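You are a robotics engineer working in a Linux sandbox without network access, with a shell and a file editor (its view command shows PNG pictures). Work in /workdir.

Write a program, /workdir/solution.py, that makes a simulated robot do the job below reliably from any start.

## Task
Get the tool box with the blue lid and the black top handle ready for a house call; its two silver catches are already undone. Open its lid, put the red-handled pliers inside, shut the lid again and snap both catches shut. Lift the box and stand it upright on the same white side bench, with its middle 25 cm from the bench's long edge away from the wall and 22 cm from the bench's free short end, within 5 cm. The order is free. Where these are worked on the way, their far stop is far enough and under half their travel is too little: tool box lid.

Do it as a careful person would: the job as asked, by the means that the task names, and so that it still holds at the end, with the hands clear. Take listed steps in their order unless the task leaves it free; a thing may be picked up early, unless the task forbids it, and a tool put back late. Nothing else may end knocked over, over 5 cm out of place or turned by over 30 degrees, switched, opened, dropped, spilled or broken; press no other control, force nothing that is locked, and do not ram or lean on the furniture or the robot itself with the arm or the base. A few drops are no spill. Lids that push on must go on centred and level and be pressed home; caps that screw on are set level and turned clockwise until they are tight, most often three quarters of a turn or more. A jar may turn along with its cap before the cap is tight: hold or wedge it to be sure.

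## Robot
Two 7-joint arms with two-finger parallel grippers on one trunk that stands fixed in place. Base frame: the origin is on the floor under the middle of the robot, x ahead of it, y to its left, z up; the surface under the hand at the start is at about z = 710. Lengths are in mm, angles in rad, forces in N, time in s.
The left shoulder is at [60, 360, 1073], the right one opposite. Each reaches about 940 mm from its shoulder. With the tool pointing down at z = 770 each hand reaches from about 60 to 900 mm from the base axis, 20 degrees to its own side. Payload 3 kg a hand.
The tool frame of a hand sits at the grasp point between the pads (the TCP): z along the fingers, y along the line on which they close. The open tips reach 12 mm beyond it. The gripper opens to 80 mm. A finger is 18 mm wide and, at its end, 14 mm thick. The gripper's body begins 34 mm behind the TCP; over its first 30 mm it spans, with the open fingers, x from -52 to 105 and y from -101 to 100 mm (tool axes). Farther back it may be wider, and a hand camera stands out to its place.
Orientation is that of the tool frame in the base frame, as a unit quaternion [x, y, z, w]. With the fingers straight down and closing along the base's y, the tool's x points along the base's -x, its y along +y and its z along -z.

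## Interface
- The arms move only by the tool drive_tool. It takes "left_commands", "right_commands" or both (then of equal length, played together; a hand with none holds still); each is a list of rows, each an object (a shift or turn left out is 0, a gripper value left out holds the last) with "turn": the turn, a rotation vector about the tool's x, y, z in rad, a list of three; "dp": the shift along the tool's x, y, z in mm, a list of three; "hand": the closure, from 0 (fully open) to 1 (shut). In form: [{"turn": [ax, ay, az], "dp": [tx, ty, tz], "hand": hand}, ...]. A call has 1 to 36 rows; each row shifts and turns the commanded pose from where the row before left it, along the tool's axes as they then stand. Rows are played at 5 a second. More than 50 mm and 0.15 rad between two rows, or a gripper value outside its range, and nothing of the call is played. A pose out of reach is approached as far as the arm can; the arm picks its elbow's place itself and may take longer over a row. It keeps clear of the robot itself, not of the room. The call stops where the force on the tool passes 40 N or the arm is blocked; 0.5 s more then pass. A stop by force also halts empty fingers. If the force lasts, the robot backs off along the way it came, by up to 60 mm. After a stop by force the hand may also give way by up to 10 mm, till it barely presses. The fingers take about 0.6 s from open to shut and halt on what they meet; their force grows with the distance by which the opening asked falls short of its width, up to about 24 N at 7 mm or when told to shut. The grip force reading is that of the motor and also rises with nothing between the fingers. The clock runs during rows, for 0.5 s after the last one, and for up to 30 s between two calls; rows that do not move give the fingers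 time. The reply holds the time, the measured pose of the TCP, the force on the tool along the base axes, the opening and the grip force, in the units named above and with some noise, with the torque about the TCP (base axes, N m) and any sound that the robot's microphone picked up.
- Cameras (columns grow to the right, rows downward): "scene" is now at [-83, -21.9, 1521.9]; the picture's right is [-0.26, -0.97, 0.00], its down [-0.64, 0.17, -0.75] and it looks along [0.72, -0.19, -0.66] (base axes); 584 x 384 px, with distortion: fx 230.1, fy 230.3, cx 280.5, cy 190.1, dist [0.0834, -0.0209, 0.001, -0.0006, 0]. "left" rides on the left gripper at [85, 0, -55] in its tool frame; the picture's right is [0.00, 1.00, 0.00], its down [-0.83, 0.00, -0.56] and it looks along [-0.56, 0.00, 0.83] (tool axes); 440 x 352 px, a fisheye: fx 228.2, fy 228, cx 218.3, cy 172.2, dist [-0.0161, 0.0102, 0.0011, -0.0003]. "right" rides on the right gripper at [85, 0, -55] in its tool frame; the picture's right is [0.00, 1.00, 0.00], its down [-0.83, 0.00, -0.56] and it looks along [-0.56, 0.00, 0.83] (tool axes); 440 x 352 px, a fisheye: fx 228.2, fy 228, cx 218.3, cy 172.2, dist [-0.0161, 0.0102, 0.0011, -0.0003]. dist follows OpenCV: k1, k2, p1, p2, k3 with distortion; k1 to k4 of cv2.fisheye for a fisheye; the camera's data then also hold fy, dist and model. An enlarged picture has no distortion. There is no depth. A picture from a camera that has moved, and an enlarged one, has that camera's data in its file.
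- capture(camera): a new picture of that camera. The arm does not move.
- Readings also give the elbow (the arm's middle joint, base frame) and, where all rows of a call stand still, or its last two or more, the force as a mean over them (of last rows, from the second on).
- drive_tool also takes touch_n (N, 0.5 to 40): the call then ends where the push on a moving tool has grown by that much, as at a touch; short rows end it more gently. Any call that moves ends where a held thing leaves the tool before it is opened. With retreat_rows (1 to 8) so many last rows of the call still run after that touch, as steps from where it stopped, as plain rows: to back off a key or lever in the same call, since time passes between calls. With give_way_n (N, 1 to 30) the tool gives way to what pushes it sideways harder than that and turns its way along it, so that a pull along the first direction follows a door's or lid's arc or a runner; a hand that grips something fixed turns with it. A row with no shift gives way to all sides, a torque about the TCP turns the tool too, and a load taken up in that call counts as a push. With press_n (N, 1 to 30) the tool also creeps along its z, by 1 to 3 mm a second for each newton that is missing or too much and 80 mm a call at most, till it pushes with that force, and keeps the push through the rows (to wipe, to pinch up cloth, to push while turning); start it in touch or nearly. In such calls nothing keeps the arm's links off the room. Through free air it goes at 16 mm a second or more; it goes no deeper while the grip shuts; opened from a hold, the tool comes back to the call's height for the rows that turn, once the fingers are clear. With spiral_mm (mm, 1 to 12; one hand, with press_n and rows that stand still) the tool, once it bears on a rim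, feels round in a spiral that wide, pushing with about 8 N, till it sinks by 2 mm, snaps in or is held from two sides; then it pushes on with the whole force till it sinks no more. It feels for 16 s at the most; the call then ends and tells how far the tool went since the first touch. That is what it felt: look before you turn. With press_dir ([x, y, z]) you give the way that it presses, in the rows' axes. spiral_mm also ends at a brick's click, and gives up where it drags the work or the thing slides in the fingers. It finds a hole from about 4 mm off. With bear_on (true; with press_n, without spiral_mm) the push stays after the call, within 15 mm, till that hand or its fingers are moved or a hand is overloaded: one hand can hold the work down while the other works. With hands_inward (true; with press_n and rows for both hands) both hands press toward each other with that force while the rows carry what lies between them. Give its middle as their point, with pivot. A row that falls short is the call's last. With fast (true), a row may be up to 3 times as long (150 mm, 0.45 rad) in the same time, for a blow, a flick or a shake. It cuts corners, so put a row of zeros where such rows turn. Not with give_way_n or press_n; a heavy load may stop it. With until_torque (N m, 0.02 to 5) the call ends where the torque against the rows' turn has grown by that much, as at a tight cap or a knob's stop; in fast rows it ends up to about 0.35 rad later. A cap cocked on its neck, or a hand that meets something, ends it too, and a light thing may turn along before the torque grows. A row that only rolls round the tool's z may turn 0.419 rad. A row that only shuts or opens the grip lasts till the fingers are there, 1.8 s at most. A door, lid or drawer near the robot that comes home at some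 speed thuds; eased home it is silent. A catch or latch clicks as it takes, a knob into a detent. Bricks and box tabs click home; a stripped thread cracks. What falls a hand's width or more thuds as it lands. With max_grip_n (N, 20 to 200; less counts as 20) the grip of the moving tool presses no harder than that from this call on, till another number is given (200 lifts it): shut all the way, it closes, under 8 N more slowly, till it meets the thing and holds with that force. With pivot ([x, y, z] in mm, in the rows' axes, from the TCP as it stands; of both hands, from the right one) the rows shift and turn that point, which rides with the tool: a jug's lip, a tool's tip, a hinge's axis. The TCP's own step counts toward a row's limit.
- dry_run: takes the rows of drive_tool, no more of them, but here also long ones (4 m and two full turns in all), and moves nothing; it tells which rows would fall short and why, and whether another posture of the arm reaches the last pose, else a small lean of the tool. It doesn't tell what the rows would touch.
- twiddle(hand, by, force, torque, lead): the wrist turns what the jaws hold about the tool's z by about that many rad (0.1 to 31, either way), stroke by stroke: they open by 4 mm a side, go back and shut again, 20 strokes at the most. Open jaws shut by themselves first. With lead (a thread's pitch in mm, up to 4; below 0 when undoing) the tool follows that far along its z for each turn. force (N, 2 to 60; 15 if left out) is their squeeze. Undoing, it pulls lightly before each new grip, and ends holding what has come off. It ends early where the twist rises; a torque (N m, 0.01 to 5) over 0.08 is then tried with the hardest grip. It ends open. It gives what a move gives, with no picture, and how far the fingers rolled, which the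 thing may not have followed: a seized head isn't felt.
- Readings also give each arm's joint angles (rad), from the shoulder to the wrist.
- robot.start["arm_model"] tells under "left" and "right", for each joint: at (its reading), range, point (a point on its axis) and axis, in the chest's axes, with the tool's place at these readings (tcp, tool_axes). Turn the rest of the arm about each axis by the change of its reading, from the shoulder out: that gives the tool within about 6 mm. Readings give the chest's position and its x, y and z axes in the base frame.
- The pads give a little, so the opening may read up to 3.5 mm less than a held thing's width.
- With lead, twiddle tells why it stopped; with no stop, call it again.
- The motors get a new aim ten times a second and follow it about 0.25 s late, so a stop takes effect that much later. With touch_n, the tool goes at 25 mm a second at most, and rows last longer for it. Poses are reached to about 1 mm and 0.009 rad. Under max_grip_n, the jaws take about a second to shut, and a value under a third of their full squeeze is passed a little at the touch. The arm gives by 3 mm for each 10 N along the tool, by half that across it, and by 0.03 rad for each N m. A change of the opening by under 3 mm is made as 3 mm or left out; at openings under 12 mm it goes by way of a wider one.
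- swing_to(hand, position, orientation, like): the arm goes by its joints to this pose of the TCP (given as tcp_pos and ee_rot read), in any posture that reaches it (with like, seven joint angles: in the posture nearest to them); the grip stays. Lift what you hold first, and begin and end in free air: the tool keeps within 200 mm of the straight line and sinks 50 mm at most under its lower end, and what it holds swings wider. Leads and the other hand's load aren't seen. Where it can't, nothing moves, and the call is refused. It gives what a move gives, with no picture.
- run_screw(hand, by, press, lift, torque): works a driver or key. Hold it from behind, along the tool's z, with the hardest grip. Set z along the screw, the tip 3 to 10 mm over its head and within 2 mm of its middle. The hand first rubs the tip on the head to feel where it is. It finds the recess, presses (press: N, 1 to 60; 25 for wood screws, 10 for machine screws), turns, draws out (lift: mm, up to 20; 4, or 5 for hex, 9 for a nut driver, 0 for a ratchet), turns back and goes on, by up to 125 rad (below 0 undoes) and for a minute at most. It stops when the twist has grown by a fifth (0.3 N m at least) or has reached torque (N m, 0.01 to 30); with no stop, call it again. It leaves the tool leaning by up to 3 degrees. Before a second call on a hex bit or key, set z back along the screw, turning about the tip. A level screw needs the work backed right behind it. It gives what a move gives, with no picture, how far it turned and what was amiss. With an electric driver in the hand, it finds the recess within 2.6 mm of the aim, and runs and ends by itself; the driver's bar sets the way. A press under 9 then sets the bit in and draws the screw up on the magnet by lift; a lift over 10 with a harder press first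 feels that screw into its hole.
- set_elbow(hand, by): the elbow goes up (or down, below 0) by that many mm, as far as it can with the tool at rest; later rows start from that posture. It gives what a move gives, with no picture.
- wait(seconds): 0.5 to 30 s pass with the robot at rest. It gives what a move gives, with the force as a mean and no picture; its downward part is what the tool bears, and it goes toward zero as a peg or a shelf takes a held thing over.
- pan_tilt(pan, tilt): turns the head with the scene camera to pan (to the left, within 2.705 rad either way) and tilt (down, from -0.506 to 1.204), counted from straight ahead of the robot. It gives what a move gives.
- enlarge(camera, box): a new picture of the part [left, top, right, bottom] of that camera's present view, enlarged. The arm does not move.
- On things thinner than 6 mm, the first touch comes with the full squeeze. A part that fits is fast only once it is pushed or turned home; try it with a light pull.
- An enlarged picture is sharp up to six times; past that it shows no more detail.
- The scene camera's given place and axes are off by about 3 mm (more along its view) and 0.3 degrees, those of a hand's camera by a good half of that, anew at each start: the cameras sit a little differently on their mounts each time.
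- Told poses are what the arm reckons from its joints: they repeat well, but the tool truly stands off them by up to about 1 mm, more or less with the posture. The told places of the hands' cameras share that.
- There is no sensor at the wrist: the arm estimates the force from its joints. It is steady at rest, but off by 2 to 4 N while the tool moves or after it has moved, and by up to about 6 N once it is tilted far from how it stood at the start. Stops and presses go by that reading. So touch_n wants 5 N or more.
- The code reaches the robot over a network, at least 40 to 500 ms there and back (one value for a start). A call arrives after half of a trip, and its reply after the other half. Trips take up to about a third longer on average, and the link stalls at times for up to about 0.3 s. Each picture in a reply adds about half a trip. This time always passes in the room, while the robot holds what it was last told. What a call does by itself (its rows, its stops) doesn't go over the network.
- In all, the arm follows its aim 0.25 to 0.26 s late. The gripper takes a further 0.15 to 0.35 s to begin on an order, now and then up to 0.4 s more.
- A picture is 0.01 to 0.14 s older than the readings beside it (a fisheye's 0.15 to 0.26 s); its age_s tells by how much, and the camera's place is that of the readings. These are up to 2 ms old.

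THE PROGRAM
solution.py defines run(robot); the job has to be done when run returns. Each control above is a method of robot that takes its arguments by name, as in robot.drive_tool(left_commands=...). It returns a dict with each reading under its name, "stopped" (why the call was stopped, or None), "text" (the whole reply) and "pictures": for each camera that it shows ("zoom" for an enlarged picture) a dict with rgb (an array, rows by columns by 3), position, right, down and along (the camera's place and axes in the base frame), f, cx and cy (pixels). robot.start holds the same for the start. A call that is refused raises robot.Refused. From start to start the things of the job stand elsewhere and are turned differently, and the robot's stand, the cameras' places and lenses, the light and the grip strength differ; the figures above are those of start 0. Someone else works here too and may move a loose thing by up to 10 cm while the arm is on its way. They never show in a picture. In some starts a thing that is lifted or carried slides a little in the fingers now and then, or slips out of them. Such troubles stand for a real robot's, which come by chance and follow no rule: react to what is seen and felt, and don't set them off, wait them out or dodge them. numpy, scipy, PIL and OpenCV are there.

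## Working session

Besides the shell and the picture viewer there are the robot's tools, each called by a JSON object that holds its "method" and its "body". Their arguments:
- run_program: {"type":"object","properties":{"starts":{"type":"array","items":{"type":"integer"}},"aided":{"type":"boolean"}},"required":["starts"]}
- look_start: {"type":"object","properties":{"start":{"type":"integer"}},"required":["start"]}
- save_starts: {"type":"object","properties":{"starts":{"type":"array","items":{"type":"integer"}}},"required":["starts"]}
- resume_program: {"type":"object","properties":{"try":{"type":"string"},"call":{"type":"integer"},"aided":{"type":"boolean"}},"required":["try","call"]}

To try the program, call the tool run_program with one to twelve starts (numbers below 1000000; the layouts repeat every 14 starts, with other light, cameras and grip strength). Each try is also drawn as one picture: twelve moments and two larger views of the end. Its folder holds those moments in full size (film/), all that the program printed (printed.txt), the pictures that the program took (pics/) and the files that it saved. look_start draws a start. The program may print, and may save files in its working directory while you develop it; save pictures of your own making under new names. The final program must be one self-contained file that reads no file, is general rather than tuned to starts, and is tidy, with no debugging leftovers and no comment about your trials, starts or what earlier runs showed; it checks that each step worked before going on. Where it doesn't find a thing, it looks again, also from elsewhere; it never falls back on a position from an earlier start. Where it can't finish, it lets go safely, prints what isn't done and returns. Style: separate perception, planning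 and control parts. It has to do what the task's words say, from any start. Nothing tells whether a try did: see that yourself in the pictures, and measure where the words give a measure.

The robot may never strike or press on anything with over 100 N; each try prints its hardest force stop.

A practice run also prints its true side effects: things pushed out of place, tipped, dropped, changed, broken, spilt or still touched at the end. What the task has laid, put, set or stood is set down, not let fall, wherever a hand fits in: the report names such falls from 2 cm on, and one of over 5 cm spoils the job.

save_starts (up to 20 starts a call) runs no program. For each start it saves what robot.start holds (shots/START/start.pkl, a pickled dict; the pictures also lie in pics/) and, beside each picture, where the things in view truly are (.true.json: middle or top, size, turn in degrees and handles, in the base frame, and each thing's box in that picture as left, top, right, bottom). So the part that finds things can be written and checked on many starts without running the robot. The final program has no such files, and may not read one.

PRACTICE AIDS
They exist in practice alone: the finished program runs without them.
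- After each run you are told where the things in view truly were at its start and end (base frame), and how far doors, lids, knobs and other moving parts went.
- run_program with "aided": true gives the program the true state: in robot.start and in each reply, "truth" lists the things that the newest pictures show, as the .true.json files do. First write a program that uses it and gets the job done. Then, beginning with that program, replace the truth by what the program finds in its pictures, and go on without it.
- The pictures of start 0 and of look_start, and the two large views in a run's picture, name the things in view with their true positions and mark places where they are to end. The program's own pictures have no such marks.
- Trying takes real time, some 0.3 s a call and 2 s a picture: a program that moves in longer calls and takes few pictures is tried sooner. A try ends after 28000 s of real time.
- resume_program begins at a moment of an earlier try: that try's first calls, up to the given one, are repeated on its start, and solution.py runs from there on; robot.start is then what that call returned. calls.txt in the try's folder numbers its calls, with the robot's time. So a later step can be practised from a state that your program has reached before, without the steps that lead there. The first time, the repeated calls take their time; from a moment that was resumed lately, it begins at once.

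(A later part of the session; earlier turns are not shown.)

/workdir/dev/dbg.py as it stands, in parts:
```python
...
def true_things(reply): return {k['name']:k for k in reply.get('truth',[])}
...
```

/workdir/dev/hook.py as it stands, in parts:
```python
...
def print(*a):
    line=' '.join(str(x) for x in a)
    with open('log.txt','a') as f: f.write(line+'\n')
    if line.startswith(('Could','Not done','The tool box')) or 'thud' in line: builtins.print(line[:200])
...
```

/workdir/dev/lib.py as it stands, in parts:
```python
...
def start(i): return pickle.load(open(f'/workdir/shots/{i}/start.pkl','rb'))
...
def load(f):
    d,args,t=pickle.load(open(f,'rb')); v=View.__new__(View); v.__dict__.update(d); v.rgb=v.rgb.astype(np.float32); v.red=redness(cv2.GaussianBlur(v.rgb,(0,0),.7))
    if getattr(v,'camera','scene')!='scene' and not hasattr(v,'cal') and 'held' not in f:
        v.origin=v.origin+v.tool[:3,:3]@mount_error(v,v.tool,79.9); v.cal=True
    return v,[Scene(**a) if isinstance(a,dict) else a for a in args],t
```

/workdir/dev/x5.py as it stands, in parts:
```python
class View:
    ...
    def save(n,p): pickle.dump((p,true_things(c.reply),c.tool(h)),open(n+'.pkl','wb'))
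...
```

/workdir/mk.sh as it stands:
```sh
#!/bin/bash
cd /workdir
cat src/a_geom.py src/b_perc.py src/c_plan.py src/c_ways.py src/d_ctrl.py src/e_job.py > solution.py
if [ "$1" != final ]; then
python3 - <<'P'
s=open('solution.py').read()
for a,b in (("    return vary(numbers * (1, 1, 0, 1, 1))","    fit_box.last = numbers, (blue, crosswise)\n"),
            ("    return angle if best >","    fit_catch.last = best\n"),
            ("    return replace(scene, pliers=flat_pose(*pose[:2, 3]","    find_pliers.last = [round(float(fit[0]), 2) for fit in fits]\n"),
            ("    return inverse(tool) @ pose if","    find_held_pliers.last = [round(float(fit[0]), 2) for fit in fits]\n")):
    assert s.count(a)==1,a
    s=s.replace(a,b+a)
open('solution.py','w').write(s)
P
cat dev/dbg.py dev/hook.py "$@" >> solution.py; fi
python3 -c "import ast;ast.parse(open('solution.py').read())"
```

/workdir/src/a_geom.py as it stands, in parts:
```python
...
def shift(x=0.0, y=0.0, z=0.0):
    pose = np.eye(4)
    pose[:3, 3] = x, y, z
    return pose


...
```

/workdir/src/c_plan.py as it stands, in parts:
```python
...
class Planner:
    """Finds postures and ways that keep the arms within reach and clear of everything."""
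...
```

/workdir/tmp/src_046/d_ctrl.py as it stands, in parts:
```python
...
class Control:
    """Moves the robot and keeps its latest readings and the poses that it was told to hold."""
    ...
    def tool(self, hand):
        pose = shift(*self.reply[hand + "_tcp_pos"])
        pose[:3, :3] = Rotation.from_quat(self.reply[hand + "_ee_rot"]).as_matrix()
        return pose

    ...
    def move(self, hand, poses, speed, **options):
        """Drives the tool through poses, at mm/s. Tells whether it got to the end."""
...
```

View /workdir/tmp/v.png

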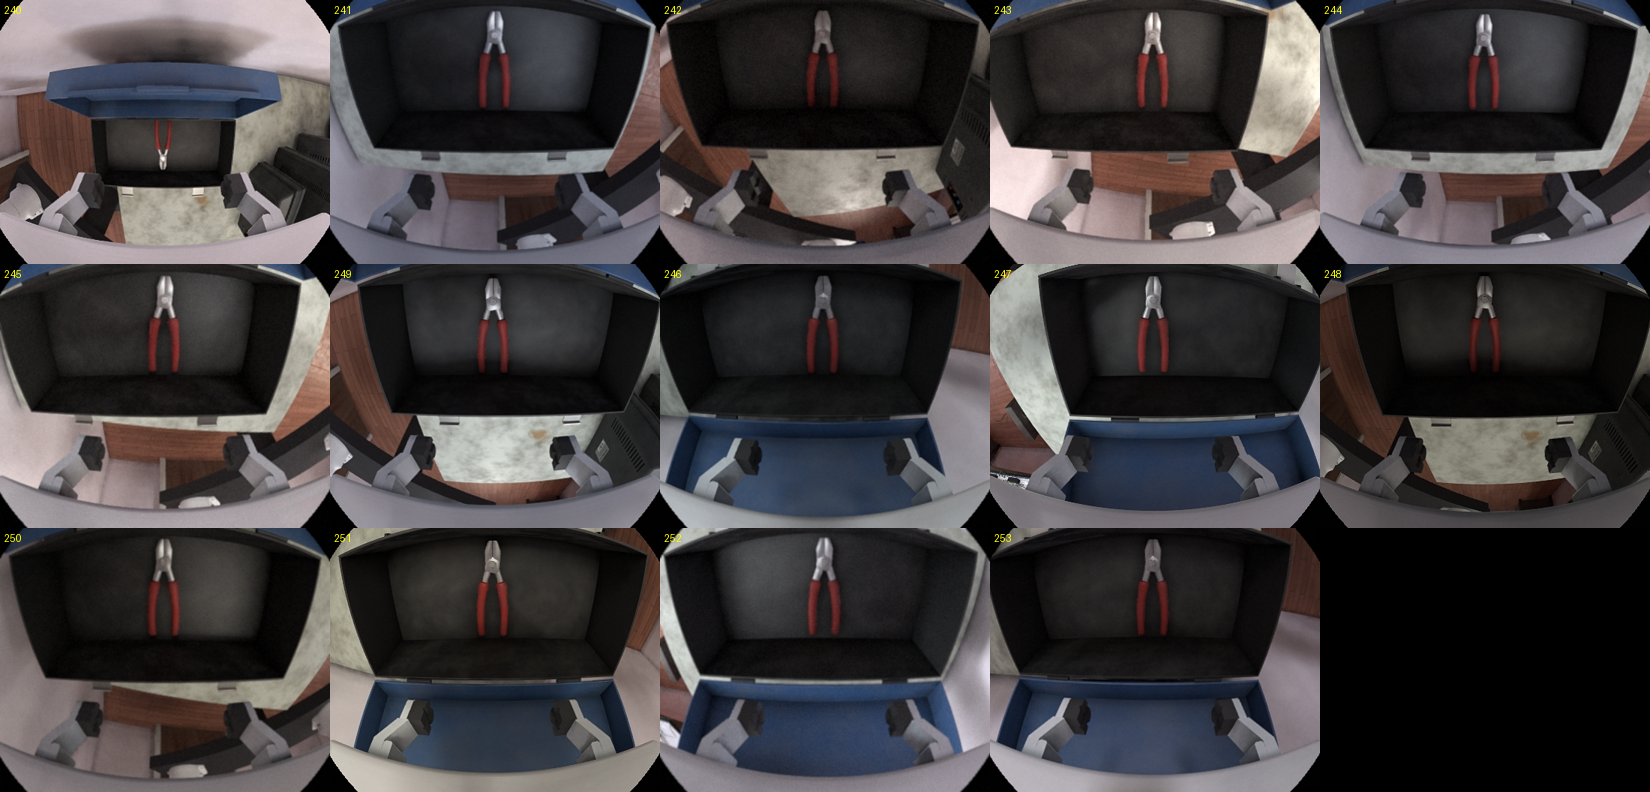

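{"method": "run_program", "body": {"starts": [300,301,302,303,304,305,306,307,308,309,310,311]}}

```text
start 300: the program ran to its end; ended at 502 s after 386 calls; force stops 0; side effects: none; picture: runs/055_start300/film.png
truly, at the start (base frame, mm): tool box lid middle [751.0, -14.0, 874.0], turned to -0.0 degrees (shut 0.0, open 105.0); pliers middle [403.0, -176.0, 718.0], turned -36.0 degrees; tool box middle [751.0, -14.0, 771.0], turned -134.0 degrees; left tool box catch middle [737.0, 155.0, 796.0], turned to 90.0 degrees (shut 0.0, open 90.0); right tool box catch middle [581.0, -6.0, 796.0], turned to 90.0 degrees (shut 0.0, open 90.0); white side bench top [601.0, -35.0, 710.0], turned -135.0 degrees
truly, at the end (base frame, mm): tool box lid middle [747.0, -16.0, 883.0], turned to 5.2 degrees (shut 0.0, open 105.0); pliers middle [608.0, -101.0, 796.0], turned -57.0 degrees; tool box middle [743.0, -12.0, 771.0], turned -133.0 degrees; left tool box catch middle [728.0, 156.0, 796.0], turned to 90.0 degrees (shut 0.0, open 90.0); right tool box catch middle [574.0, -7.0, 796.0], turned to 90.0 degrees (shut 0.0, open 90.0); white side bench top [601.0, -35.0, 710.0], turned -135.0 degrees
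truly, parts that move: tool box lid turns from 0 (shut) to 105 (open) degrees: -0 at the start, -0 to 105 on the way, 5.2 at the end; left tool box catch turns from 0 (shut) to 90 (open) degrees: 90 at the start, 90 to 90 on the way, 90 at the end; right tool box catch turns from 0 (shut) to 90 (open) degrees: 90 at the start, 90 to 90 on the way, 90 at the end
Could not put the pliers in: stopped in row 17 (left hand): the held thing left the tool; the commanded pose is now the measured one
Could not shut the lid: the tool box is not as expected
Could not snap the left catch: the catch is not where expected
Could not snap the left catch: the catch is not where expected
Could not snap the left catch: the catch is not where expected
Could not snap the left catch: the catch is not where expected
Could not snap the left catch: the catch is not where expected
Could not snap the left catch: the catch is not where expected
Could not snap the left catch: the catch is not where expected
Could not snap the left catch: the catch is not where expected
Could not snap the left catch: the catch is not where expected
Could not snap the left catch: the catch is not where expected
Could not snap the left catch: the catch is not where expected
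Could not snap the left catch: the catch is not where expected
Not done: snap the left catch, snap the right catch, carry the box to its place

start 301: the program ran to its end; ended at 303 s after 143 calls; force stops 0; side effects: none; picture: runs/055_start301/film.png
truly, at the start (base frame, mm): tool box lid middle [744.0, 55.0, 874.0], turned to -0.0 degrees (shut 0.0, open 105.0); pliers middle [446.0, 12.0, 718.0], turned -141.0 degrees; tool box middle [743.0, 55.0, 771.0], turned -128.0 degrees; left tool box catch middle [713.0, 222.0, 796.0], turned to 90.0 degrees (shut 0.0, open 90.0); right tool box catch middle [574.0, 46.0, 796.0], turned to 90.0 degrees (shut 0.0, open 90.0)
truly, at the end (base frame, mm): tool box lid middle [609.0, -45.0, 874.0], turned to -0.0 degrees (shut 0.0, open 105.0); tool box middle [608.0, -45.0, 771.0], turned -136.0 degrees; left tool box catch middle [614.0, 109.0, 828.0], turned to 0.0 degrees (shut 0.0, open 90.0); right tool box catch middle [454.0, -47.0, 828.0], turned to 0.0 degrees (shut 0.0, open 90.0)
truly, parts that move: tool box lid turns from 0 (shut) to 105 (open) degrees: -0 at the start, -0 to 105 on the way, -0 at the end; left tool box catch turns from 0 (shut) to 90 (open) degrees: 90 at the start, -0 to 90 on the way, 0 at the end; right tool box catch turns from 0 (shut) to 90 (open) degrees: 90 at the start, -0 to 90 on the way, 0 at the end
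The tool box is packed, latched and in its place.

start 302: the program ran to its end; ended at 471 s after 206 calls; force stops 0; side effects: none; picture: runs/055_start302/film.png
truly, at the start (base frame, mm): tool box lid middle [839.0, 160.0, 874.0], turned to -0.0 degrees (shut 0.0, open 105.0); pliers middle [590.0, 117.0, 718.0], turned 90.0 degrees; tool box middle [838.0, 159.0, 771.0], turned -45.0 degrees; left tool box catch middle [669.0, 149.0, 796.0], turned to 90.0 degrees (shut 0.0, open 90.0); right tool box catch middle [828.0, -10.0, 796.0], turned to 90.0 degrees (shut 0.0, open 90.0); white side bench top [601.0, -35.0, 710.0], turned -135.0 degrees
truly, at the end (base frame, mm): tool box lid middle [580.0, -93.0, 874.0], turned to -0.0 degrees (shut 0.0, open 105.0); tool box middle [580.0, -94.0, 771.0], turned -45.0 degrees; left tool box catch middle [425.0, -89.0, 828.0], turned to 0.0 degrees (shut 0.0, open 90.0); right tool box catch middle [582.0, -248.0, 828.0], turned to 0.0 degrees (shut 0.0, open 90.0); white side bench top [601.0, -35.0, 710.0], turned -135.0 degrees
truly, parts that move: tool box lid turns from 0 (shut) to 105 (open) degrees: -0 at the start, -0 to 105 on the way, -0 at the end; left tool box catch turns from 0 (shut) to 90 (open) degrees: 90 at the start, 0 to 90 on the way, 0 at the end; right tool box catch turns from 0 (shut) to 90 (open) degrees: 90 at the start, -0 to 90 on the way, 0 at the end
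Could not open the lid: the fingers met something on the way to their hold
Could not put the pliers in: stopped in row 12 (left hand): the held thing left the tool; the commanded pose is now the measured one
The tool box is packed, latched and in its place.

start 303: the program ran to its end; ended at 248 s after 122 calls; force stops 0; side effects: none; picture: runs/055_start303/film.png
truly, at the start (base frame, mm): tool box lid middle [745.0, 93.0, 874.0], turned to -0.0 degrees (shut 0.0, open 105.0); pliers middle [472.0, -192.0, 718.0], turned -104.0 degrees; tool box middle [745.0, 94.0, 771.0], turned -146.0 degrees; left tool box catch middle [766.0, 261.0, 796.0], turned to 90.0 degrees (shut 0.0, open 90.0); right tool box catch middle [581.0, 136.0, 796.0], turned to 90.0 degrees (shut 0.0, open 90.0); white side bench top [601.0, -35.0, 710.0], turned -135.0 degrees
truly, at the end (base frame, mm): tool box lid middle [573.0, -85.0, 874.0], turned to -0.0 degrees (shut 0.0, open 105.0); tool box middle [572.0, -85.0, 771.0], turned -135.0 degrees; left tool box catch middle [578.0, 69.0, 828.0], turned to 0.0 degrees (shut 0.0, open 90.0); right tool box catch middle [418.0, -88.0, 828.0], turned to 0.0 degrees (shut 0.0, open 90.0)
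truly, parts that move: tool box lid turns from 0 (shut) to 105 (open) degrees: -0 at the start, -0 to 105 on the way, -0 at the end; left tool box catch turns from 0 (shut) to 90 (open) degrees: 90 at the start, -0 to 90 on the way, 0 at the end; right tool box catch turns from 0 (shut) to 90 (open) degrees: 90 at the start, -0 to 90 on the way, 0 at the end
The tool box is packed, latched and in its place.

start 304: the program ran to its end; ended at 328 s after 151 calls; force stops 0; side effects: none; picture: runs/055_start304/film.png
truly, at the start (base frame, mm): tool box lid middle [823.0, 144.0, 874.0], turned to -0.0 degrees (shut 0.0, open 105.0); pliers middle [402.0, -55.0, 718.0], turned 41.0 degrees; tool box middle [822.0, 143.0, 771.0], turned -45.0 degrees; left tool box catch middle [653.0, 133.0, 796.0], turned to 90.0 degrees (shut 0.0, open 90.0); right tool box catch middle [811.0, -26.0, 796.0], turned to 90.0 degrees (shut 0.0, open 90.0); white side bench top [601.0, -35.0, 710.0], turned -135.0 degrees
truly, at the end (base frame, mm): tool box lid middle [578.0, -88.0, 874.0], turned to -0.0 degrees (shut 0.0, open 105.0); tool box middle [578.0, -88.0, 771.0], turned -46.0 degrees; left tool box catch middle [424.0, -81.0, 828.0], turned to 0.0 degrees (shut 0.0, open 90.0); right tool box catch middle [579.0, -242.0, 828.0], turned to 0.0 degrees (shut 0.0, open 90.0); white side bench top [601.0, -35.0, 710.0], turned -135.0 degrees
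truly, parts that move: tool box lid turns from 0 (shut) to 105 (open) degrees: -0 at the start, -0 to 105 on the way, -0 at the end; left tool box catch turns from 0 (shut) to 90 (open) degrees: 90 at the start, -0 to 90 on the way, 0 at the end; right tool box catch turns from 0 (shut) to 90 (open) degrees: 90 at the start, -0 to 90 on the way, 0 at the end
The tool box is packed, latched and in its place.

start 305: the program ran to its end; ended at 331 s after 158 calls; force stops 0; side effects: none; picture: runs/055_start305/film.png
truly, at the start (base frame, mm): tool box lid middle [878.0, 200.0, 874.0], turned to -0.0 degrees (shut 0.0, open 105.0); pliers middle [688.0, 52.0, 718.0], turned 149.0 degrees; tool box middle [878.0, 199.0, 771.0], turned -45.0 degrees; left tool box catch middle [709.0, 189.0, 796.0], turned to 90.0 degrees (shut 0.0, open 90.0); right tool box catch middle [867.0, 30.0, 796.0], turned to 90.0 degrees (shut 0.0, open 90.0); white side bench top [601.0, -35.0, 710.0], turned -135.0 degrees
truly, at the end (base frame, mm): tool box lid middle [583.0, -89.0, 874.0], turned to -0.0 degrees (shut 0.0, open 105.0); tool box middle [583.0, -89.0, 771.0], turned -45.0 degrees; left tool box catch middle [428.0, -85.0, 828.0], turned to 0.0 degrees (shut 0.0, open 90.0); right tool box catch middle [587.0, -244.0, 828.0], turned to 0.0 degrees (shut 0.0, open 90.0); white side bench top [601.0, -35.0, 710.0], turned -135.0 degrees
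truly, parts that move: tool box lid turns from 0 (shut) to 105 (open) degrees: -0 at the start, -0 to 105 on the way, -0 at the end; left tool box catch turns from 0 (shut) to 90 (open) degrees: 90 at the start, -0 to 90 on the way, 0 at the end; right tool box catch turns from 0 (shut) to 90 (open) degrees: 90 at the start, -0 to 90 on the way, 0 at the end
The tool box is packed, latched and in its place.

start 306: the program ran to its end; ended at 340 s after 168 calls; force stops 0; side effects: none; picture: runs/055_start306/film.png
truly, at the start (base frame, mm): tool box lid middle [818.0, 25.0, 874.0], turned to -0.0 degrees (shut 0.0, open 105.0); pliers middle [352.0, -116.0, 718.0], turned 114.0 degrees; tool box middle [817.0, 26.0, 771.0], turned -121.0 degrees; left tool box catch middle [766.0, 187.0, 796.0], turned to 90.0 degrees (shut 0.0, open 90.0); right tool box catch middle [651.0, -5.0, 796.0], turned to 90.0 degrees (shut 0.0, open 90.0); white side bench top [566.0, -71.0, 710.0], turned -135.0 degrees; portable television middle [795.0, -324.0, 835.0], turned -135.0 degrees; small black monitor middle [925.0, -352.0, 910.0], turned -135.0 degrees
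truly, at the end (base frame, mm): tool box lid middle [551.0, -112.0, 874.0], turned to -0.0 degrees (shut 0.0, open 105.0); tool box middle [550.0, -111.0, 771.0], turned -135.0 degrees; left tool box catch middle [553.0, 43.0, 828.0], turned to 0.0 degrees (shut 0.0, open 90.0); right tool box catch middle [396.0, -117.0, 828.0], turned to 0.0 degrees (shut 0.0, open 90.0)
truly, parts that move: tool box lid turns from 0 (shut) to 105 (open) degrees: -0 at the start, -0 to 105 on the way, -0 at the end; left tool box catch turns from 0 (shut) to 90 (open) degrees: 90 at the start, -0 to 90 on the way, 0 at the end; right tool box catch turns from 0 (shut) to 90 (open) degrees: 90 at the start, -0 to 90 on the way, 0 at the end
Could not put the pliers in: the fingers met something on the way to their hold
The tool box is packed, latched and in its place.

start 307: the program ran to its end; ended at 358 s after 159 calls; force stops 0; side effects: none; picture: runs/055_start307/film.png
truly, at the start (base frame, mm): tool box lid middle [767.0, 105.0, 874.0], turned to -0.0 degrees (shut 0.0, open 105.0); pliers middle [527.0, -210.0, 718.0], turned -150.0 degrees; tool box middle [766.0, 105.0, 771.0], turned -33.0 degrees; left tool box catch middle [603.0, 59.0, 796.0], turned to 90.0 degrees (shut 0.0, open 90.0); right tool box catch middle [791.0, -63.0, 796.0], turned to 90.0 degrees (shut 0.0, open 90.0); white side bench top [636.0, -71.0, 710.0], turned -135.0 degrees
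truly, at the end (base frame, mm): tool box lid middle [611.0, -128.0, 874.0], turned to -0.0 degrees (shut 0.0, open 105.0); tool box middle [610.0, -128.0, 771.0], turned -45.0 degrees; left tool box catch middle [456.0, -123.0, 828.0], turned to 0.0 degrees (shut 0.0, open 90.0); right tool box catch middle [614.0, -283.0, 828.0], turned to 0.0 degrees (shut 0.0, open 90.0); white side bench top [636.0, -71.0, 710.0], turned -135.0 degrees
truly, parts that move: tool box lid turns from 0 (shut) to 105 (open) degrees: -0 at the start, -0 to 105 on the way, -0 at the end; left tool box catch turns from 0 (shut) to 90 (open) degrees: 90 at the start, -0 to 90 on the way, 0 at the end; right tool box catch turns from 0 (shut) to 90 (open) degrees: 90 at the start, -0 to 90 on the way, 0 at the end
Could not put the pliers in: stopped in row 17 (left hand): the held thing left the tool; the commanded pose is now the measured one
The tool box is packed, latched and in its place.

start 308: the program ran to its end; ended at 342 s after 143 calls; force stops 0; side effects: none; picture: runs/055_start308/film.png
truly, at the start (base frame, mm): tool box lid middle [670.0, 80.0, 874.0], turned to -0.0 degrees (shut 0.0, open 105.0); pliers middle [594.0, -231.0, 718.0], turned 126.0 degrees; tool box middle [669.0, 80.0, 771.0], turned -133.0 degrees; left tool box catch middle [651.0, 249.0, 796.0], turned to 90.0 degrees (shut 0.0, open 90.0); right tool box catch middle [500.0, 84.0, 796.0], turned to 90.0 degrees (shut 0.0, open 90.0)
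truly, at the end (base frame, mm): tool box lid middle [576.0, -84.0, 874.0], turned to -0.0 degrees (shut 0.0, open 105.0); tool box middle [576.0, -83.0, 771.0], turned -135.0 degrees; left tool box catch middle [581.0, 71.0, 828.0], turned to 0.0 degrees (shut 0.0, open 90.0); right tool box catch middle [422.0, -87.0, 828.0], turned to 0.0 degrees (shut 0.0, open 90.0)
truly, parts that move: tool box lid turns from 0 (shut) to 105 (open) degrees: -0 at the start, -0 to 105 on the way, -0 at the end; left tool box catch turns from 0 (shut) to 90 (open) degrees: 90 at the start, -0 to 90 on the way, 0 at the end; right tool box catch turns from 0 (shut) to 90 (open) degrees: 90 at the start, -0 to 90 on the way, 0 at the end
The tool box is packed, latched and in its place.

start 309: the program ran to its end; ended at 405 s after 172 calls; force stops 0; side effects: none; picture: runs/055_start309/film.png
truly, at the start (base frame, mm): tool box lid middle [823.0, 73.0, 874.0], turned to -0.0 degrees (shut 0.0, open 105.0); pliers middle [463.0, -81.0, 718.0], turned 52.0 degrees; tool box middle [822.0, 73.0, 771.0], turned -45.0 degrees; left tool box catch middle [653.0, 62.0, 796.0], turned to 90.0 degrees (shut 0.0, open 90.0); right tool box catch middle [811.0, -96.0, 796.0], turned to 90.0 degrees (shut 0.0, open 90.0); white side bench top [530.0, -177.0, 710.0], turned -135.0 degrees; portable television middle [760.0, -430.0, 835.0], turned -135.0 degrees
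truly, at the end (base frame, mm): tool box lid middle [507.0, -231.0, 874.0], turned to -0.0 degrees (shut 0.0, open 105.0); tool box middle [507.0, -232.0, 771.0], turned -45.0 degrees; left tool box catch middle [352.0, -226.0, 828.0], turned to 0.0 degrees (shut 0.0, open 90.0); right tool box catch middle [510.0, -386.0, 828.0], turned to 0.0 degrees (shut 0.0, open 90.0); white side bench top [530.0, -177.0, 710.0], turned -135.0 degrees
truly, parts that move: tool box lid turns from 0 (shut) to 105 (open) degrees: -0 at the start, -0 to 105 on the way, -0 at the end; left tool box catch turns from 0 (shut) to 90 (open) degrees: 90 at the start, -0 to 90 on the way, 0 at the end; right tool box catch turns from 0 (shut) to 90 (open) degrees: 90 at the start, -0 to 90 on the way, 0 at the end
Could not put the pliers in: stopped in row 9 (left hand): the held thing left the tool; the commanded pose is now the measured one
The tool box is packed, latched and in its place.

start 310: the program ran to its end; ended at 254 s after 121 calls; force stops 0; side effects: none; picture: runs/055_start310/film.png
truly, at the start (base frame, mm): tool box lid middle [699.0, 102.0, 874.0], turned to -0.0 degrees (shut 0.0, open 105.0); pliers middle [390.0, -222.0, 718.0], turned 75.0 degrees; tool box middle [698.0, 102.0, 771.0], turned -45.0 degrees; left tool box catch middle [529.0, 92.0, 796.0], turned to 90.0 degrees (shut 0.0, open 90.0); right tool box catch middle [687.0, -67.0, 796.0], turned to 90.0 degrees (shut 0.0, open 90.0); white side bench top [566.0, -71.0, 710.0], turned -135.0 degrees
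truly, at the end (base frame, mm): tool box lid middle [548.0, -122.0, 874.0], turned to -0.0 degrees (shut 0.0, open 105.0); tool box middle [547.0, -123.0, 771.0], turned -46.0 degrees; left tool box catch middle [393.0, -117.0, 828.0], turned to 0.0 degrees (shut 0.0, open 90.0); right tool box catch middle [550.0, -277.0, 828.0], turned to 0.0 degrees (shut 0.0, open 90.0); white side bench top [566.0, -71.0, 710.0], turned -135.0 degrees
truly, parts that move: tool box lid turns from 0 (shut) to 105 (open) degrees: -0 at the start, -0 to 105 on the way, -0 at the end; left tool box catch turns from 0 (shut) to 90 (open) degrees: 90 at the start, -0 to 90 on the way, 0 at the end; right tool box catch turns from 0 (shut) to 90 (open) degrees: 90 at the start, -0 to 90 on the way, 0 at the end
The tool box is packed, latched and in its place.

start 311: the program ran to its end; ended at 311 s after 157 calls; force stops 0; side effects: none; picture: runs/055_start311/film.png
truly, at the start (base frame, mm): tool box lid middle [779.0, -61.0, 874.0], turned to -0.0 degrees (shut 0.0, open 105.0); pliers middle [417.0, -50.0, 718.0], turned 70.0 degrees; tool box middle [779.0, -60.0, 771.0], turned -134.0 degrees; left tool box catch middle [766.0, 108.0, 796.0], turned to 90.0 degrees (shut 0.0, open 90.0); right tool box catch middle [610.0, -52.0, 796.0], turned to 90.0 degrees (shut 0.0, open 90.0); white side bench top [636.0, 0.0, 710.0], turned -135.0 degrees
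truly, at the end (base frame, mm): tool box lid middle [607.0, -51.0, 874.0], turned to -0.0 degrees (shut 0.0, open 105.0); tool box middle [606.0, -51.0, 771.0], turned -135.0 degrees; left tool box catch middle [610.0, 103.0, 828.0], turned to 0.0 degrees (shut 0.0, open 90.0); right tool box catch middle [452.0, -55.0, 828.0], turned to 0.0 degrees (shut 0.0, open 90.0); white side bench top [636.0, 0.0, 710.0], turned -135.0 degrees
truly, parts that move: tool box lid turns from 0 (shut) to 105 (open) degrees: -0 at the start, -0 to 105 on the way, -0 at the end; left tool box catch turns from 0 (shut) to 90 (open) degrees: 90 at the start, -0 to 90 on the way, 0 at the end; right tool box catch turns from 0 (shut) to 90 (open) degrees: 90 at the start, -0 to 90 on the way, 0 at the end
The tool box is packed, latched and in its place.
```

View /workdir/runs/055_start300/film.png

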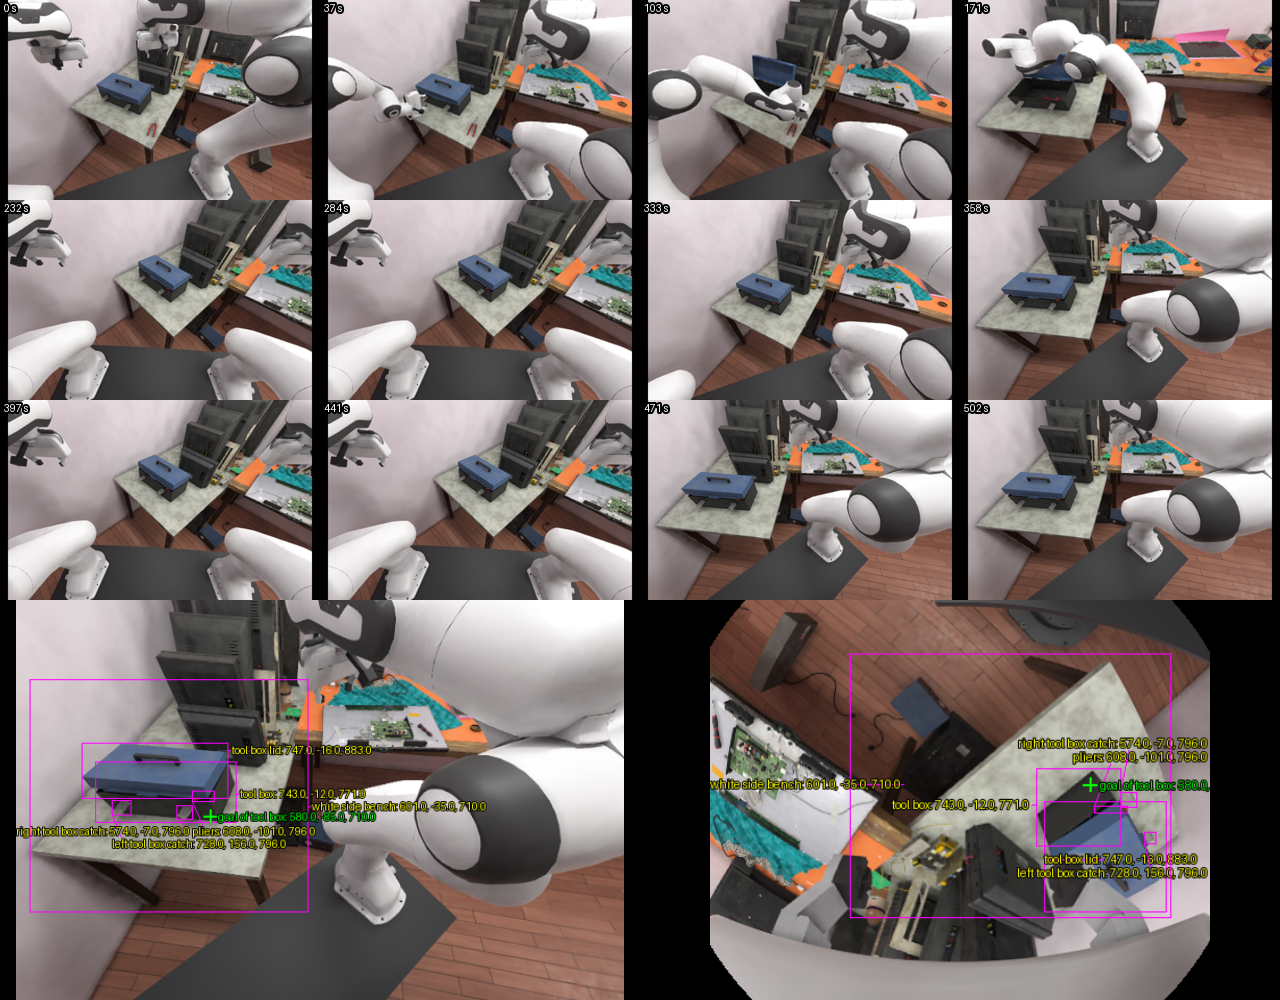

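```bash
cd /workdir; ls runs/055_start300/pics | grep png | head -40 | tr '\n' ' '; sed -n 1,110p runs/055_start300/calls.txt | tr '\n' ';'
```

```text
000_left.png 000_right.png 000_scene.png 007_scene.png 008_zoom.png 011_scene.png 014_scene.png 015_zoom.png 021_left.png 032_left.png 042_right.png 054_right.png 065_left.png 073_left.png 085_scene.png 086_zoom.png 089_scene.png 090_zoom.png 093_scene.png 094_zoom.png 097_scene.png 098_zoom.png 100_left.png 101_zoom.png 102_zoom.png 104_right.png 105_zoom.png 111_right.png 114_right.png 126_right.png 134_scene.png 135_zoom.png 138_scene.png 139_zoom.png 142_scene.png 143_zoom.png 145_left.png 146_zoom.png 148_right.png 149_zoom.png 1 2.2 s swing_to;2 3.7 s swing_to;3 5.2 s swing_to;4 6.4 s pan_tilt;5 7.6 s wait;6 7.8 s capture;7 8.2 s enlarge;8 9.7 s pan_tilt;9 10.9 s wait;10 11.1 s capture;11 13.9 s pan_tilt;12 15.1 s wait;13 15.4 s capture;14 15.7 s enlarge;15 18.6 s swing_to;16 20.5 s swing_to;17 22.3 s swing_to;18 23.5 s wait;19 23.7 s capture;20 25.7 s drive_tool;21 28.4 s drive_tool;22 30.5 s drive_tool;23 32.0 s drive_tool;24 34.1 s drive_tool;25 36.0 s drive_tool;26 37.2 s wait;27 37.4 s capture;28 41.0 s swing_to;29 42.8 s swing_to;30 44.6 s swing_to;31 46.4 s swing_to;32 48.2 s swing_to;33 50.7 s swing_to;34 51.9 s wait;35 52.1 s capture;36 56.0 s drive_tool;37 58.7 s drive_tool;38 60.4 s drive_tool;39 68.3 s drive_tool;40 70.2 s drive_tool;41 72.7 s drive_tool;42 74.6 s drive_tool;43 75.8 s wait;44 76.0 s capture;45 90.9 s swing_to;46 92.8 s swing_to;47 95.0 s swing_to;48 97.6 s swing_to;49 100.2 s swing_to;50 102.0 s swing_to;51 103.2 s wait;52 103.4 s capture;53 106.1 s drive_tool;54 108.6 s drive_tool;55 110.5 s drive_tool;56 117.0 s drive_tool;57 118.2 s wait;58 118.4 s capture;59 122.5 s drive_tool;60 124.2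 s wait;61 126.1 s drive_tool;62 130.4 s drive_tool;63 132.7 s swing_to;64 135.0 s swing_to;65 137.1 s swing_to;66 138.3 s pan_tilt;67 139.5 s wait;68 139.7 s capture;69 140.1 s enlarge;70 141.6 s pan_tilt;71 142.8 s wait;72 143.0 s capture;73 143.3 s enlarge;74 145.0 s pan_tilt;75 146.2 s wait;76 146.4 s capture;77 146.8 s enlarge;78 148.7 s pan_tilt;79 149.9 s wait;80 150.1 s capture;81 150.4 s enlarge;82 151.9 s wait;83 152.1 s capture;84 152.4 s enlarge;85 152.8 s enlarge;86 154.3 s wait;87 154.5 s capture;88 154.8 s enlarge;89 157.9 s swing_to;90 159.6 s swing_to;91 162.0 s swing_to;92 163.2 s wait;93 163.4 s capture;94 166.1 s swing_to;95 167.2 s wait;96 167.4 s capture;97 171.2 s drive_tool;98 173.9 s drive_tool;99 176.2 s drive_tool;100 184.2 s drive_tool;101 185.5 s drive_tool;102 187.2 s drive_tool;103 188.9 s drive_tool;104 190.8 s drive_tool;105 192.0 s wait;106 192.2 s capture;107 194.6 s swing_to;108 196.7 s swing_to;109 198.5 s swing_to;110 200.1 s swing_to;
```

```bash
cd /workdir && python3 - <<'E'
from PIL import Image
d='runs/055_start300/pics/'
n=['065_left','073_left','086_zoom','090_zoom','111_right','114_right','126_right','135_zoom']
W=Image.new('RGB',(440*4,352*2))
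for k,a in enumerate(n): W.paste(Image.open(d+a+'.png').resize((440,352)),(440*(k%4),352*(k//4)))
W.save('tmp/v.png')
E
```

```text
(no output)
```

View /workdir/tmp/v.png

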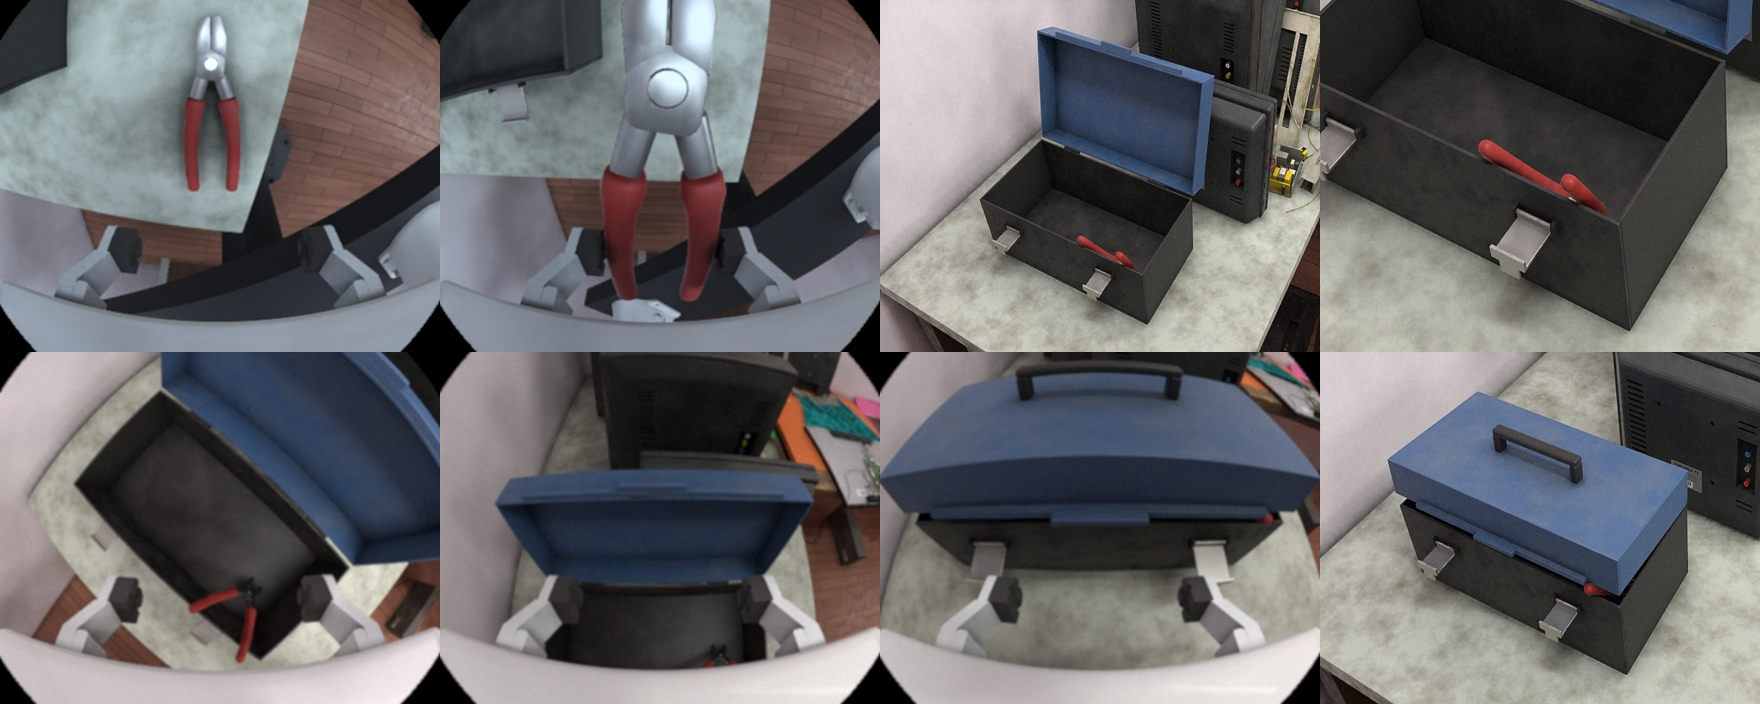

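```bash
cd /workdir && cp -r src tmp/src_055 && cp solution.py tmp/solution_055.py && cat > dev/x41.py <<'E'

def run(robot):
    r=robot.wait(seconds=1)
    r=robot.capture(camera='scene')
    builtins.print([t for t in r.get('truth',{}).get('things',[]) if t['name']=='pliers'] if isinstance(r.get('truth'),dict) else r.get('truth'))
E
./mk.sh dev/x41.py; cat dev/dbg.py
```

```text
# ---- dev only
import pickle, time
np.set_printoptions(precision=1, suppress=True, linewidth=170)
def true_things(reply): return {k['name']:k for k in reply.get('truth',[])}
def true_box(t):
    l=np.array(t['left tool box catch']['pivot']); r=np.array(t['right tool box catch']['pivot'])
    d=r-l; yaw=np.degrees(np.arctan2(d[1],d[0]))-90
    c=(l+r)/2
    return flat_pose(c[0],c[1],yaw)@shift(-106)
def state(c):
    t=true_things(c.reply); s=''
    for n,k in (('tool box lid','lid'),('left tool box catch','cL'),('right tool box catch','cR')):
        if n in t: s+=f" {k} {t[n]['now']}"
    for n in ('tool box',):
        if n in t: s+=f" box {t[n]['centre']} {t[n]['yaw']} {t[n]['tilt']}"
    return s
def say(c,h,tag='',frame=np.eye(4)):
    L=c.reply
    extra=[l for l in L['text'].split('\n') if not l.startswith(('left_','right_','chest','head','time_s','pictures')) and 'joints allow' not in l]
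    print(f"[{L['time_s']:.1f}] {h[0]} {tag} {(inverse(frame)@c.tool(h))[:3,3]} F {c.force(h)@frame[:3,:3]} gap {c.gap(h)}{state(c)} {extra or ''}")
BENCHES={0:(100,250),1:(-50,300),2:(50,250),3:(150,250),4:(50,250),5:(100,200),6:(100,250),7:(150,250),8:(100,250),9:(100,250),10:(100,250),11:(100,250),12:(50,250),13:(100,300)}
def true_bench(i):
    s,t=BENCHES[i%14]; return flat_pose((s+t)/2**.5,(s-t)/2**.5,-45)
class Exp:
    def __init__(s,robot,i,B=None):
        s.P=Planner(robot.start if 'arm_model' in robot.start else pickle.load(open('/workdir/shots/0/start.pkl','rb'))); s.c=Control(robot,s.P)
        s.sc=Scene(true_bench(i),504,true_box(true_things(robot.start)) if B is None else B)
    def plan(s,h,ways,other=None):
        pl=[s.P.follow(h,[(p,s.sc) for p in w],other,option=o) for o,w in ways]
        pl=[p for p in pl if p]
        return min(pl,key=lambda p:p.cost) if pl else None
    def begin(s,h,poses):
        pl=s.plan(h,[(0,poses)],s.c.joints(other_hand(h))); s.c.swing(h,pl.postures[0],s.sc)
    def park(s,h): s.begin(h,[shift(330,450 if h=='left' else -450,1200)@turn('y',180)])
def true_pliers(t):
    p=t['pliers']; c=np.array(p['centre']); d=np.array(p['handles'][0])-c
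    y=p['yaw']
    if np.cos(np.radians(y))*d[0]+np.sin(np.radians(y))*d[1]<0: y+=180
    return flat_pose(c[0],c[1],y)@shift(-3,-7.3)
def which(robot):
    import json
    b=true_things(robot.start)['tool box']['centre']
    d=[np.hypot(*(np.array([k for k in json.load(open(f'/workdir/shots/{i}/pics/000_scene.true.json'))['things'] if k['name']=='tool box'][0]['centre'])-b)[:2]) for i in range(14)]
    return int(np.argmin(d))
```

{"method": "resume_program", "body": {"try": "055_start300", "call": 68, "aided": true}}

```text
start 300: the program ran to its end; ended at 142 s after 2 calls; force stops 0; side effects: none; picture: runs/056_start300/film.png
truly, at the start (base frame, mm): tool box lid middle [751.0, -14.0, 874.0], turned to -0.0 degrees (shut 0.0, open 105.0); pliers middle [403.0, -176.0, 718.0], turned -36.0 degrees; tool box middle [751.0, -14.0, 771.0], turned -134.0 degrees; left tool box catch middle [737.0, 155.0, 796.0], turned to 90.0 degrees (shut 0.0, open 90.0); right tool box catch middle [581.0, -6.0, 796.0], turned to 90.0 degrees (shut 0.0, open 90.0); white side bench top [601.0, -35.0, 710.0], turned -135.0 degrees
truly, at the end (base frame, mm): tool box lid middle [869.0, -127.0, 926.0], turned to 105.0 degrees (shut 0.0, open 105.0); pliers middle [604.0, -69.0, 791.0], turned -38.0 degrees; tool box middle [744.0, -9.0, 771.0], turned -133.0 degrees; left tool box catch middle [729.0, 160.0, 796.0], turned to 90.0 degrees (shut 0.0, open 90.0); right tool box catch middle [575.0, -3.0, 796.0], turned to 90.0 degrees (shut 0.0, open 90.0); white side bench top [601.0, -35.0, 710.0], turned -135.0 degrees
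truly, parts that move: tool box lid turns from 0 (shut) to 105 (open) degrees: -0 at the start, -0 to 105 on the way, 105 at the end; left tool box catch turns from 0 (shut) to 90 (open) degrees: 90 at the start, 90 to 90 on the way, 90 at the end; right tool box catch turns from 0 (shut) to 90 (open) degrees: 90 at the start, 90 to 90 on the way, 90 at the end
[{'name': 'tool box lid', 'centre': [869.0, -127.0, 926.0], 'handles': [[864.0, -123.0, 1040.0]], 'moves': 'turns', 'axis': [0.69, 0.73, 0.0], 'pivot': [821.0, -82.0, 834.0], 'now': 105.0, 'shut_open': [0.0, 105.0]}, {'name': 'pliers', 'centre': [604.0, -69.0, 791.0], 'size': [173.0, 40.0, 16.0], 'yaw': -38.0, 'tilt': 60, 'foot_top_z': [711.0, 870.0], 'handles': [[594.0, -51.0, 826.0]]}, {'name': 'tool box', 'centre': [744.0, -9.0, 771.0], 'size': [400.0, 209.0, 123.0], 'yaw': -133.0, 'tilt': 0, 'foot_top_z': [710.0, 833.0]}, {'name': 'left tool box catch', 'centre': [729.0, 160.0, 796.0], 'handles': [[718.0, 170.0, 788.0]], 'moves': 'turns', 'axis': [-0.69, -0.73, 0.0], 'pivot': [748.0, 141.0, 802.0], 'now': 90.0, 'shut_open': [0.0, 90.0]}, {'name': 'right tool box catch', 'centre': [575.0, -3.0, 796.0], 'handles': [[564.0, 7.0, 788.0]], 'moves': 'turns', 'axis': [-0.69, -0.73, 0.0], 'pivot': [594.0, -21.0, 802.0], 'now': 90.0, 'shut_open': [0.0, 90.0]}, {'name': 'white side bench', 'top': [601.0, -35.0, 710.0], 'size': [520.0, 320.0], 'yaw': -135.0}]
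```

```bash
cd /workdir && cat > dev/x42.py <<'E'

def run(robot):
    P=Planner(pickle.load(open('/workdir/shots/6/start.pkl','rb'))); c=Control(robot,P); h='left'
    T=c.tool(h); goal=T.copy(); goal[:2,3]=(744,-9); goal=goal@shift(-20)
    builtins.print(T[:3,3],c.reply['time_s'])
    ok=c.move(h,[goal],130); builtins.print(ok,c.reply['time_s'],c.reply['stopped'],c.tool(h)[:3,3])
    for i in range(3):
        if not ok: break
        ok=c.move(h,[goal@shift(0,20),goal],30); builtins.print(ok,c.reply['time_s'],c.reply['stopped'],c.tool(h)[:3,3])
    r=robot.wait(seconds=2)
    r=robot.capture(camera=h)
    builtins.print(true_things(r).get('pliers'))
E
./mk.sh dev/x42.py
```

```text
(no output)
```

{"method": "resume_program", "body": {"try": "055_start300", "call": 58, "aided": true}}

```text
start 300: the program ran to its end; ended at 124 s after 3 calls; force stops 0; side effects: none; picture: runs/057_start300/film.png
truly, at the start (base frame, mm): tool box lid middle [751.0, -14.0, 874.0], turned to -0.0 degrees (shut 0.0, open 105.0); pliers middle [403.0, -176.0, 718.0], turned -36.0 degrees; tool box middle [751.0, -14.0, 771.0], turned -134.0 degrees; left tool box catch middle [737.0, 155.0, 796.0], turned to 90.0 degrees (shut 0.0, open 90.0); right tool box catch middle [581.0, -6.0, 796.0], turned to 90.0 degrees (shut 0.0, open 90.0); white side bench top [601.0, -35.0, 710.0], turned -135.0 degrees
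truly, at the end (base frame, mm): tool box lid middle [869.0, -127.0, 926.0], turned to 105.0 degrees (shut 0.0, open 105.0); pliers middle [614.0, -66.0, 789.0], turned -35.0 degrees; tool box middle [744.0, -9.0, 771.0], turned -133.0 degrees; left tool box catch middle [729.0, 160.0, 796.0], turned to 90.0 degrees (shut 0.0, open 90.0); right tool box catch middle [575.0, -3.0, 796.0], turned to 90.0 degrees (shut 0.0, open 90.0); white side bench top [601.0, -35.0, 710.0], turned -135.0 degrees; portable television middle [830.0, -288.0, 835.0], turned -135.0 degrees; small black monitor middle [960.0, -317.0, 910.0], turned -135.0 degrees
truly, parts that move: tool box lid turns from 0 (shut) to 105 (open) degrees: -0 at the start, -0 to 105 on the way, 105 at the end; left tool box catch turns from 0 (shut) to 90 (open) degrees: 90 at the start, 90 to 90 on the way, 90 at the end; right tool box catch turns from 0 (shut) to 90 (open) degrees: 90 at the start, 90 to 90 on the way, 90 at the end
[445.  -99.5 949.5] 118.4
  [121] drive_tool ['heard: thud', 'stopped in row 9 (left hand): the held thing left the tool; the commanded pose is now the measured one'] {'l': 28.8, 'r': 79.8}
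False 121.0 stopped in row 9 (left hand): the held thing left the tool; the commanded pose is now the measured one [642.3 -26.5 950.4]
{'name': 'pliers', 'centre': [614.0, -66.0, 789.0], 'size': [173.0, 40.0, 16.0], 'yaw': -35.0, 'tilt': 58, 'foot_top_z': [710.0, 867.0], 'handles': [[601.0, -47.0, 823.0]]}
```

```bash
cd /workdir && cat > dev/x42.py <<'E'

def run(robot):
    P=Planner(pickle.load(open('/workdir/shots/6/start.pkl','rb'))); c=Control(robot,P); h='left'
    T=c.tool(h); goal=T.copy(); goal[:3,3]=(744,-9,930); goal=goal@shift(-20)
    mid=T.copy(); mid[:3,3]=(490,-130,930)
    builtins.print(T[:3,3],c.reply['time_s'])
    ok=c.move(h,[mid,goal],80); builtins.print(ok,c.reply['time_s'],c.reply['stopped'],c.tool(h)[:3,3])
    for i in range(3):
        if not ok: break
        ok=c.move(h,[goal@shift(0,20),goal],30); builtins.print(ok,c.reply['time_s'],c.reply['stopped'],c.tool(h)[:3,3])
    r=robot.wait(seconds=2)
    r=robot.capture(camera=h)
    builtins.print(true_things(r).get('pliers'))
E
./mk.sh dev/x42.py
```

```text
(no output)
```

{"method": "resume_program", "body": {"try": "055_start300", "call": 55, "aided": true}}

```text
start 300: the program ran to its end; ended at 121 s after 3 calls; force stops 0; side effects: none; picture: runs/058_start300/film.png
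truly, at the start (base frame, mm): tool box lid middle [751.0, -14.0, 874.0], turned to -0.0 degrees (shut 0.0, open 105.0); pliers middle [403.0, -176.0, 718.0], turned -36.0 degrees; tool box middle [751.0, -14.0, 771.0], turned -134.0 degrees; left tool box catch middle [737.0, 155.0, 796.0], turned to 90.0 degrees (shut 0.0, open 90.0); right tool box catch middle [581.0, -6.0, 796.0], turned to 90.0 degrees (shut 0.0, open 90.0); white side bench top [601.0, -35.0, 710.0], turned -135.0 degrees
truly, at the end (base frame, mm): tool box lid middle [869.0, -127.0, 926.0], turned to 105.0 degrees (shut 0.0, open 105.0); pliers middle [733.0, -24.0, 722.0], turned -35.0 degrees; tool box middle [744.0, -9.0, 771.0], turned -133.0 degrees; left tool box catch middle [729.0, 160.0, 796.0], turned to 90.0 degrees (shut 0.0, open 90.0); right tool box catch middle [575.0, -3.0, 796.0], turned to 90.0 degrees (shut 0.0, open 90.0); white side bench top [601.0, -35.0, 710.0], turned -135.0 degrees; portable television middle [830.0, -288.0, 835.0], turned -135.0 degrees; small black monitor middle [960.0, -317.0, 910.0], turned -135.0 degrees
truly, parts that move: tool box lid turns from 0 (shut) to 105 (open) degrees: -0 at the start, -0 to 105 on the way, 105 at the end; left tool box catch turns from 0 (shut) to 90 (open) degrees: 90 at the start, 90 to 90 on the way, 90 at the end; right tool box catch turns from 0 (shut) to 90 (open) degrees: 90 at the start, 90 to 90 on the way, 90 at the end
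[ 387.1 -155.   726.2] 110.5
  [118] drive_tool ['heard: thud', 'stopped in row 33 (left hand): the held thing left the tool; the commanded pose is now the measured one'] {'l': 43.2, 'r': 79.8}
False 117.8 stopped in row 33 (left hand): the held thing left the tool; the commanded pose is now the measured one [728.5   1.4 930.5]
{'name': 'pliers', 'centre': [733.0, -24.0, 722.0], 'size': [173.0, 40.0, 16.0], 'yaw': -35.0, 'tilt': 1, 'foot_top_z': [712.0, 731.0], 'handles': [[705.0, 6.0, 721.0]]}
```

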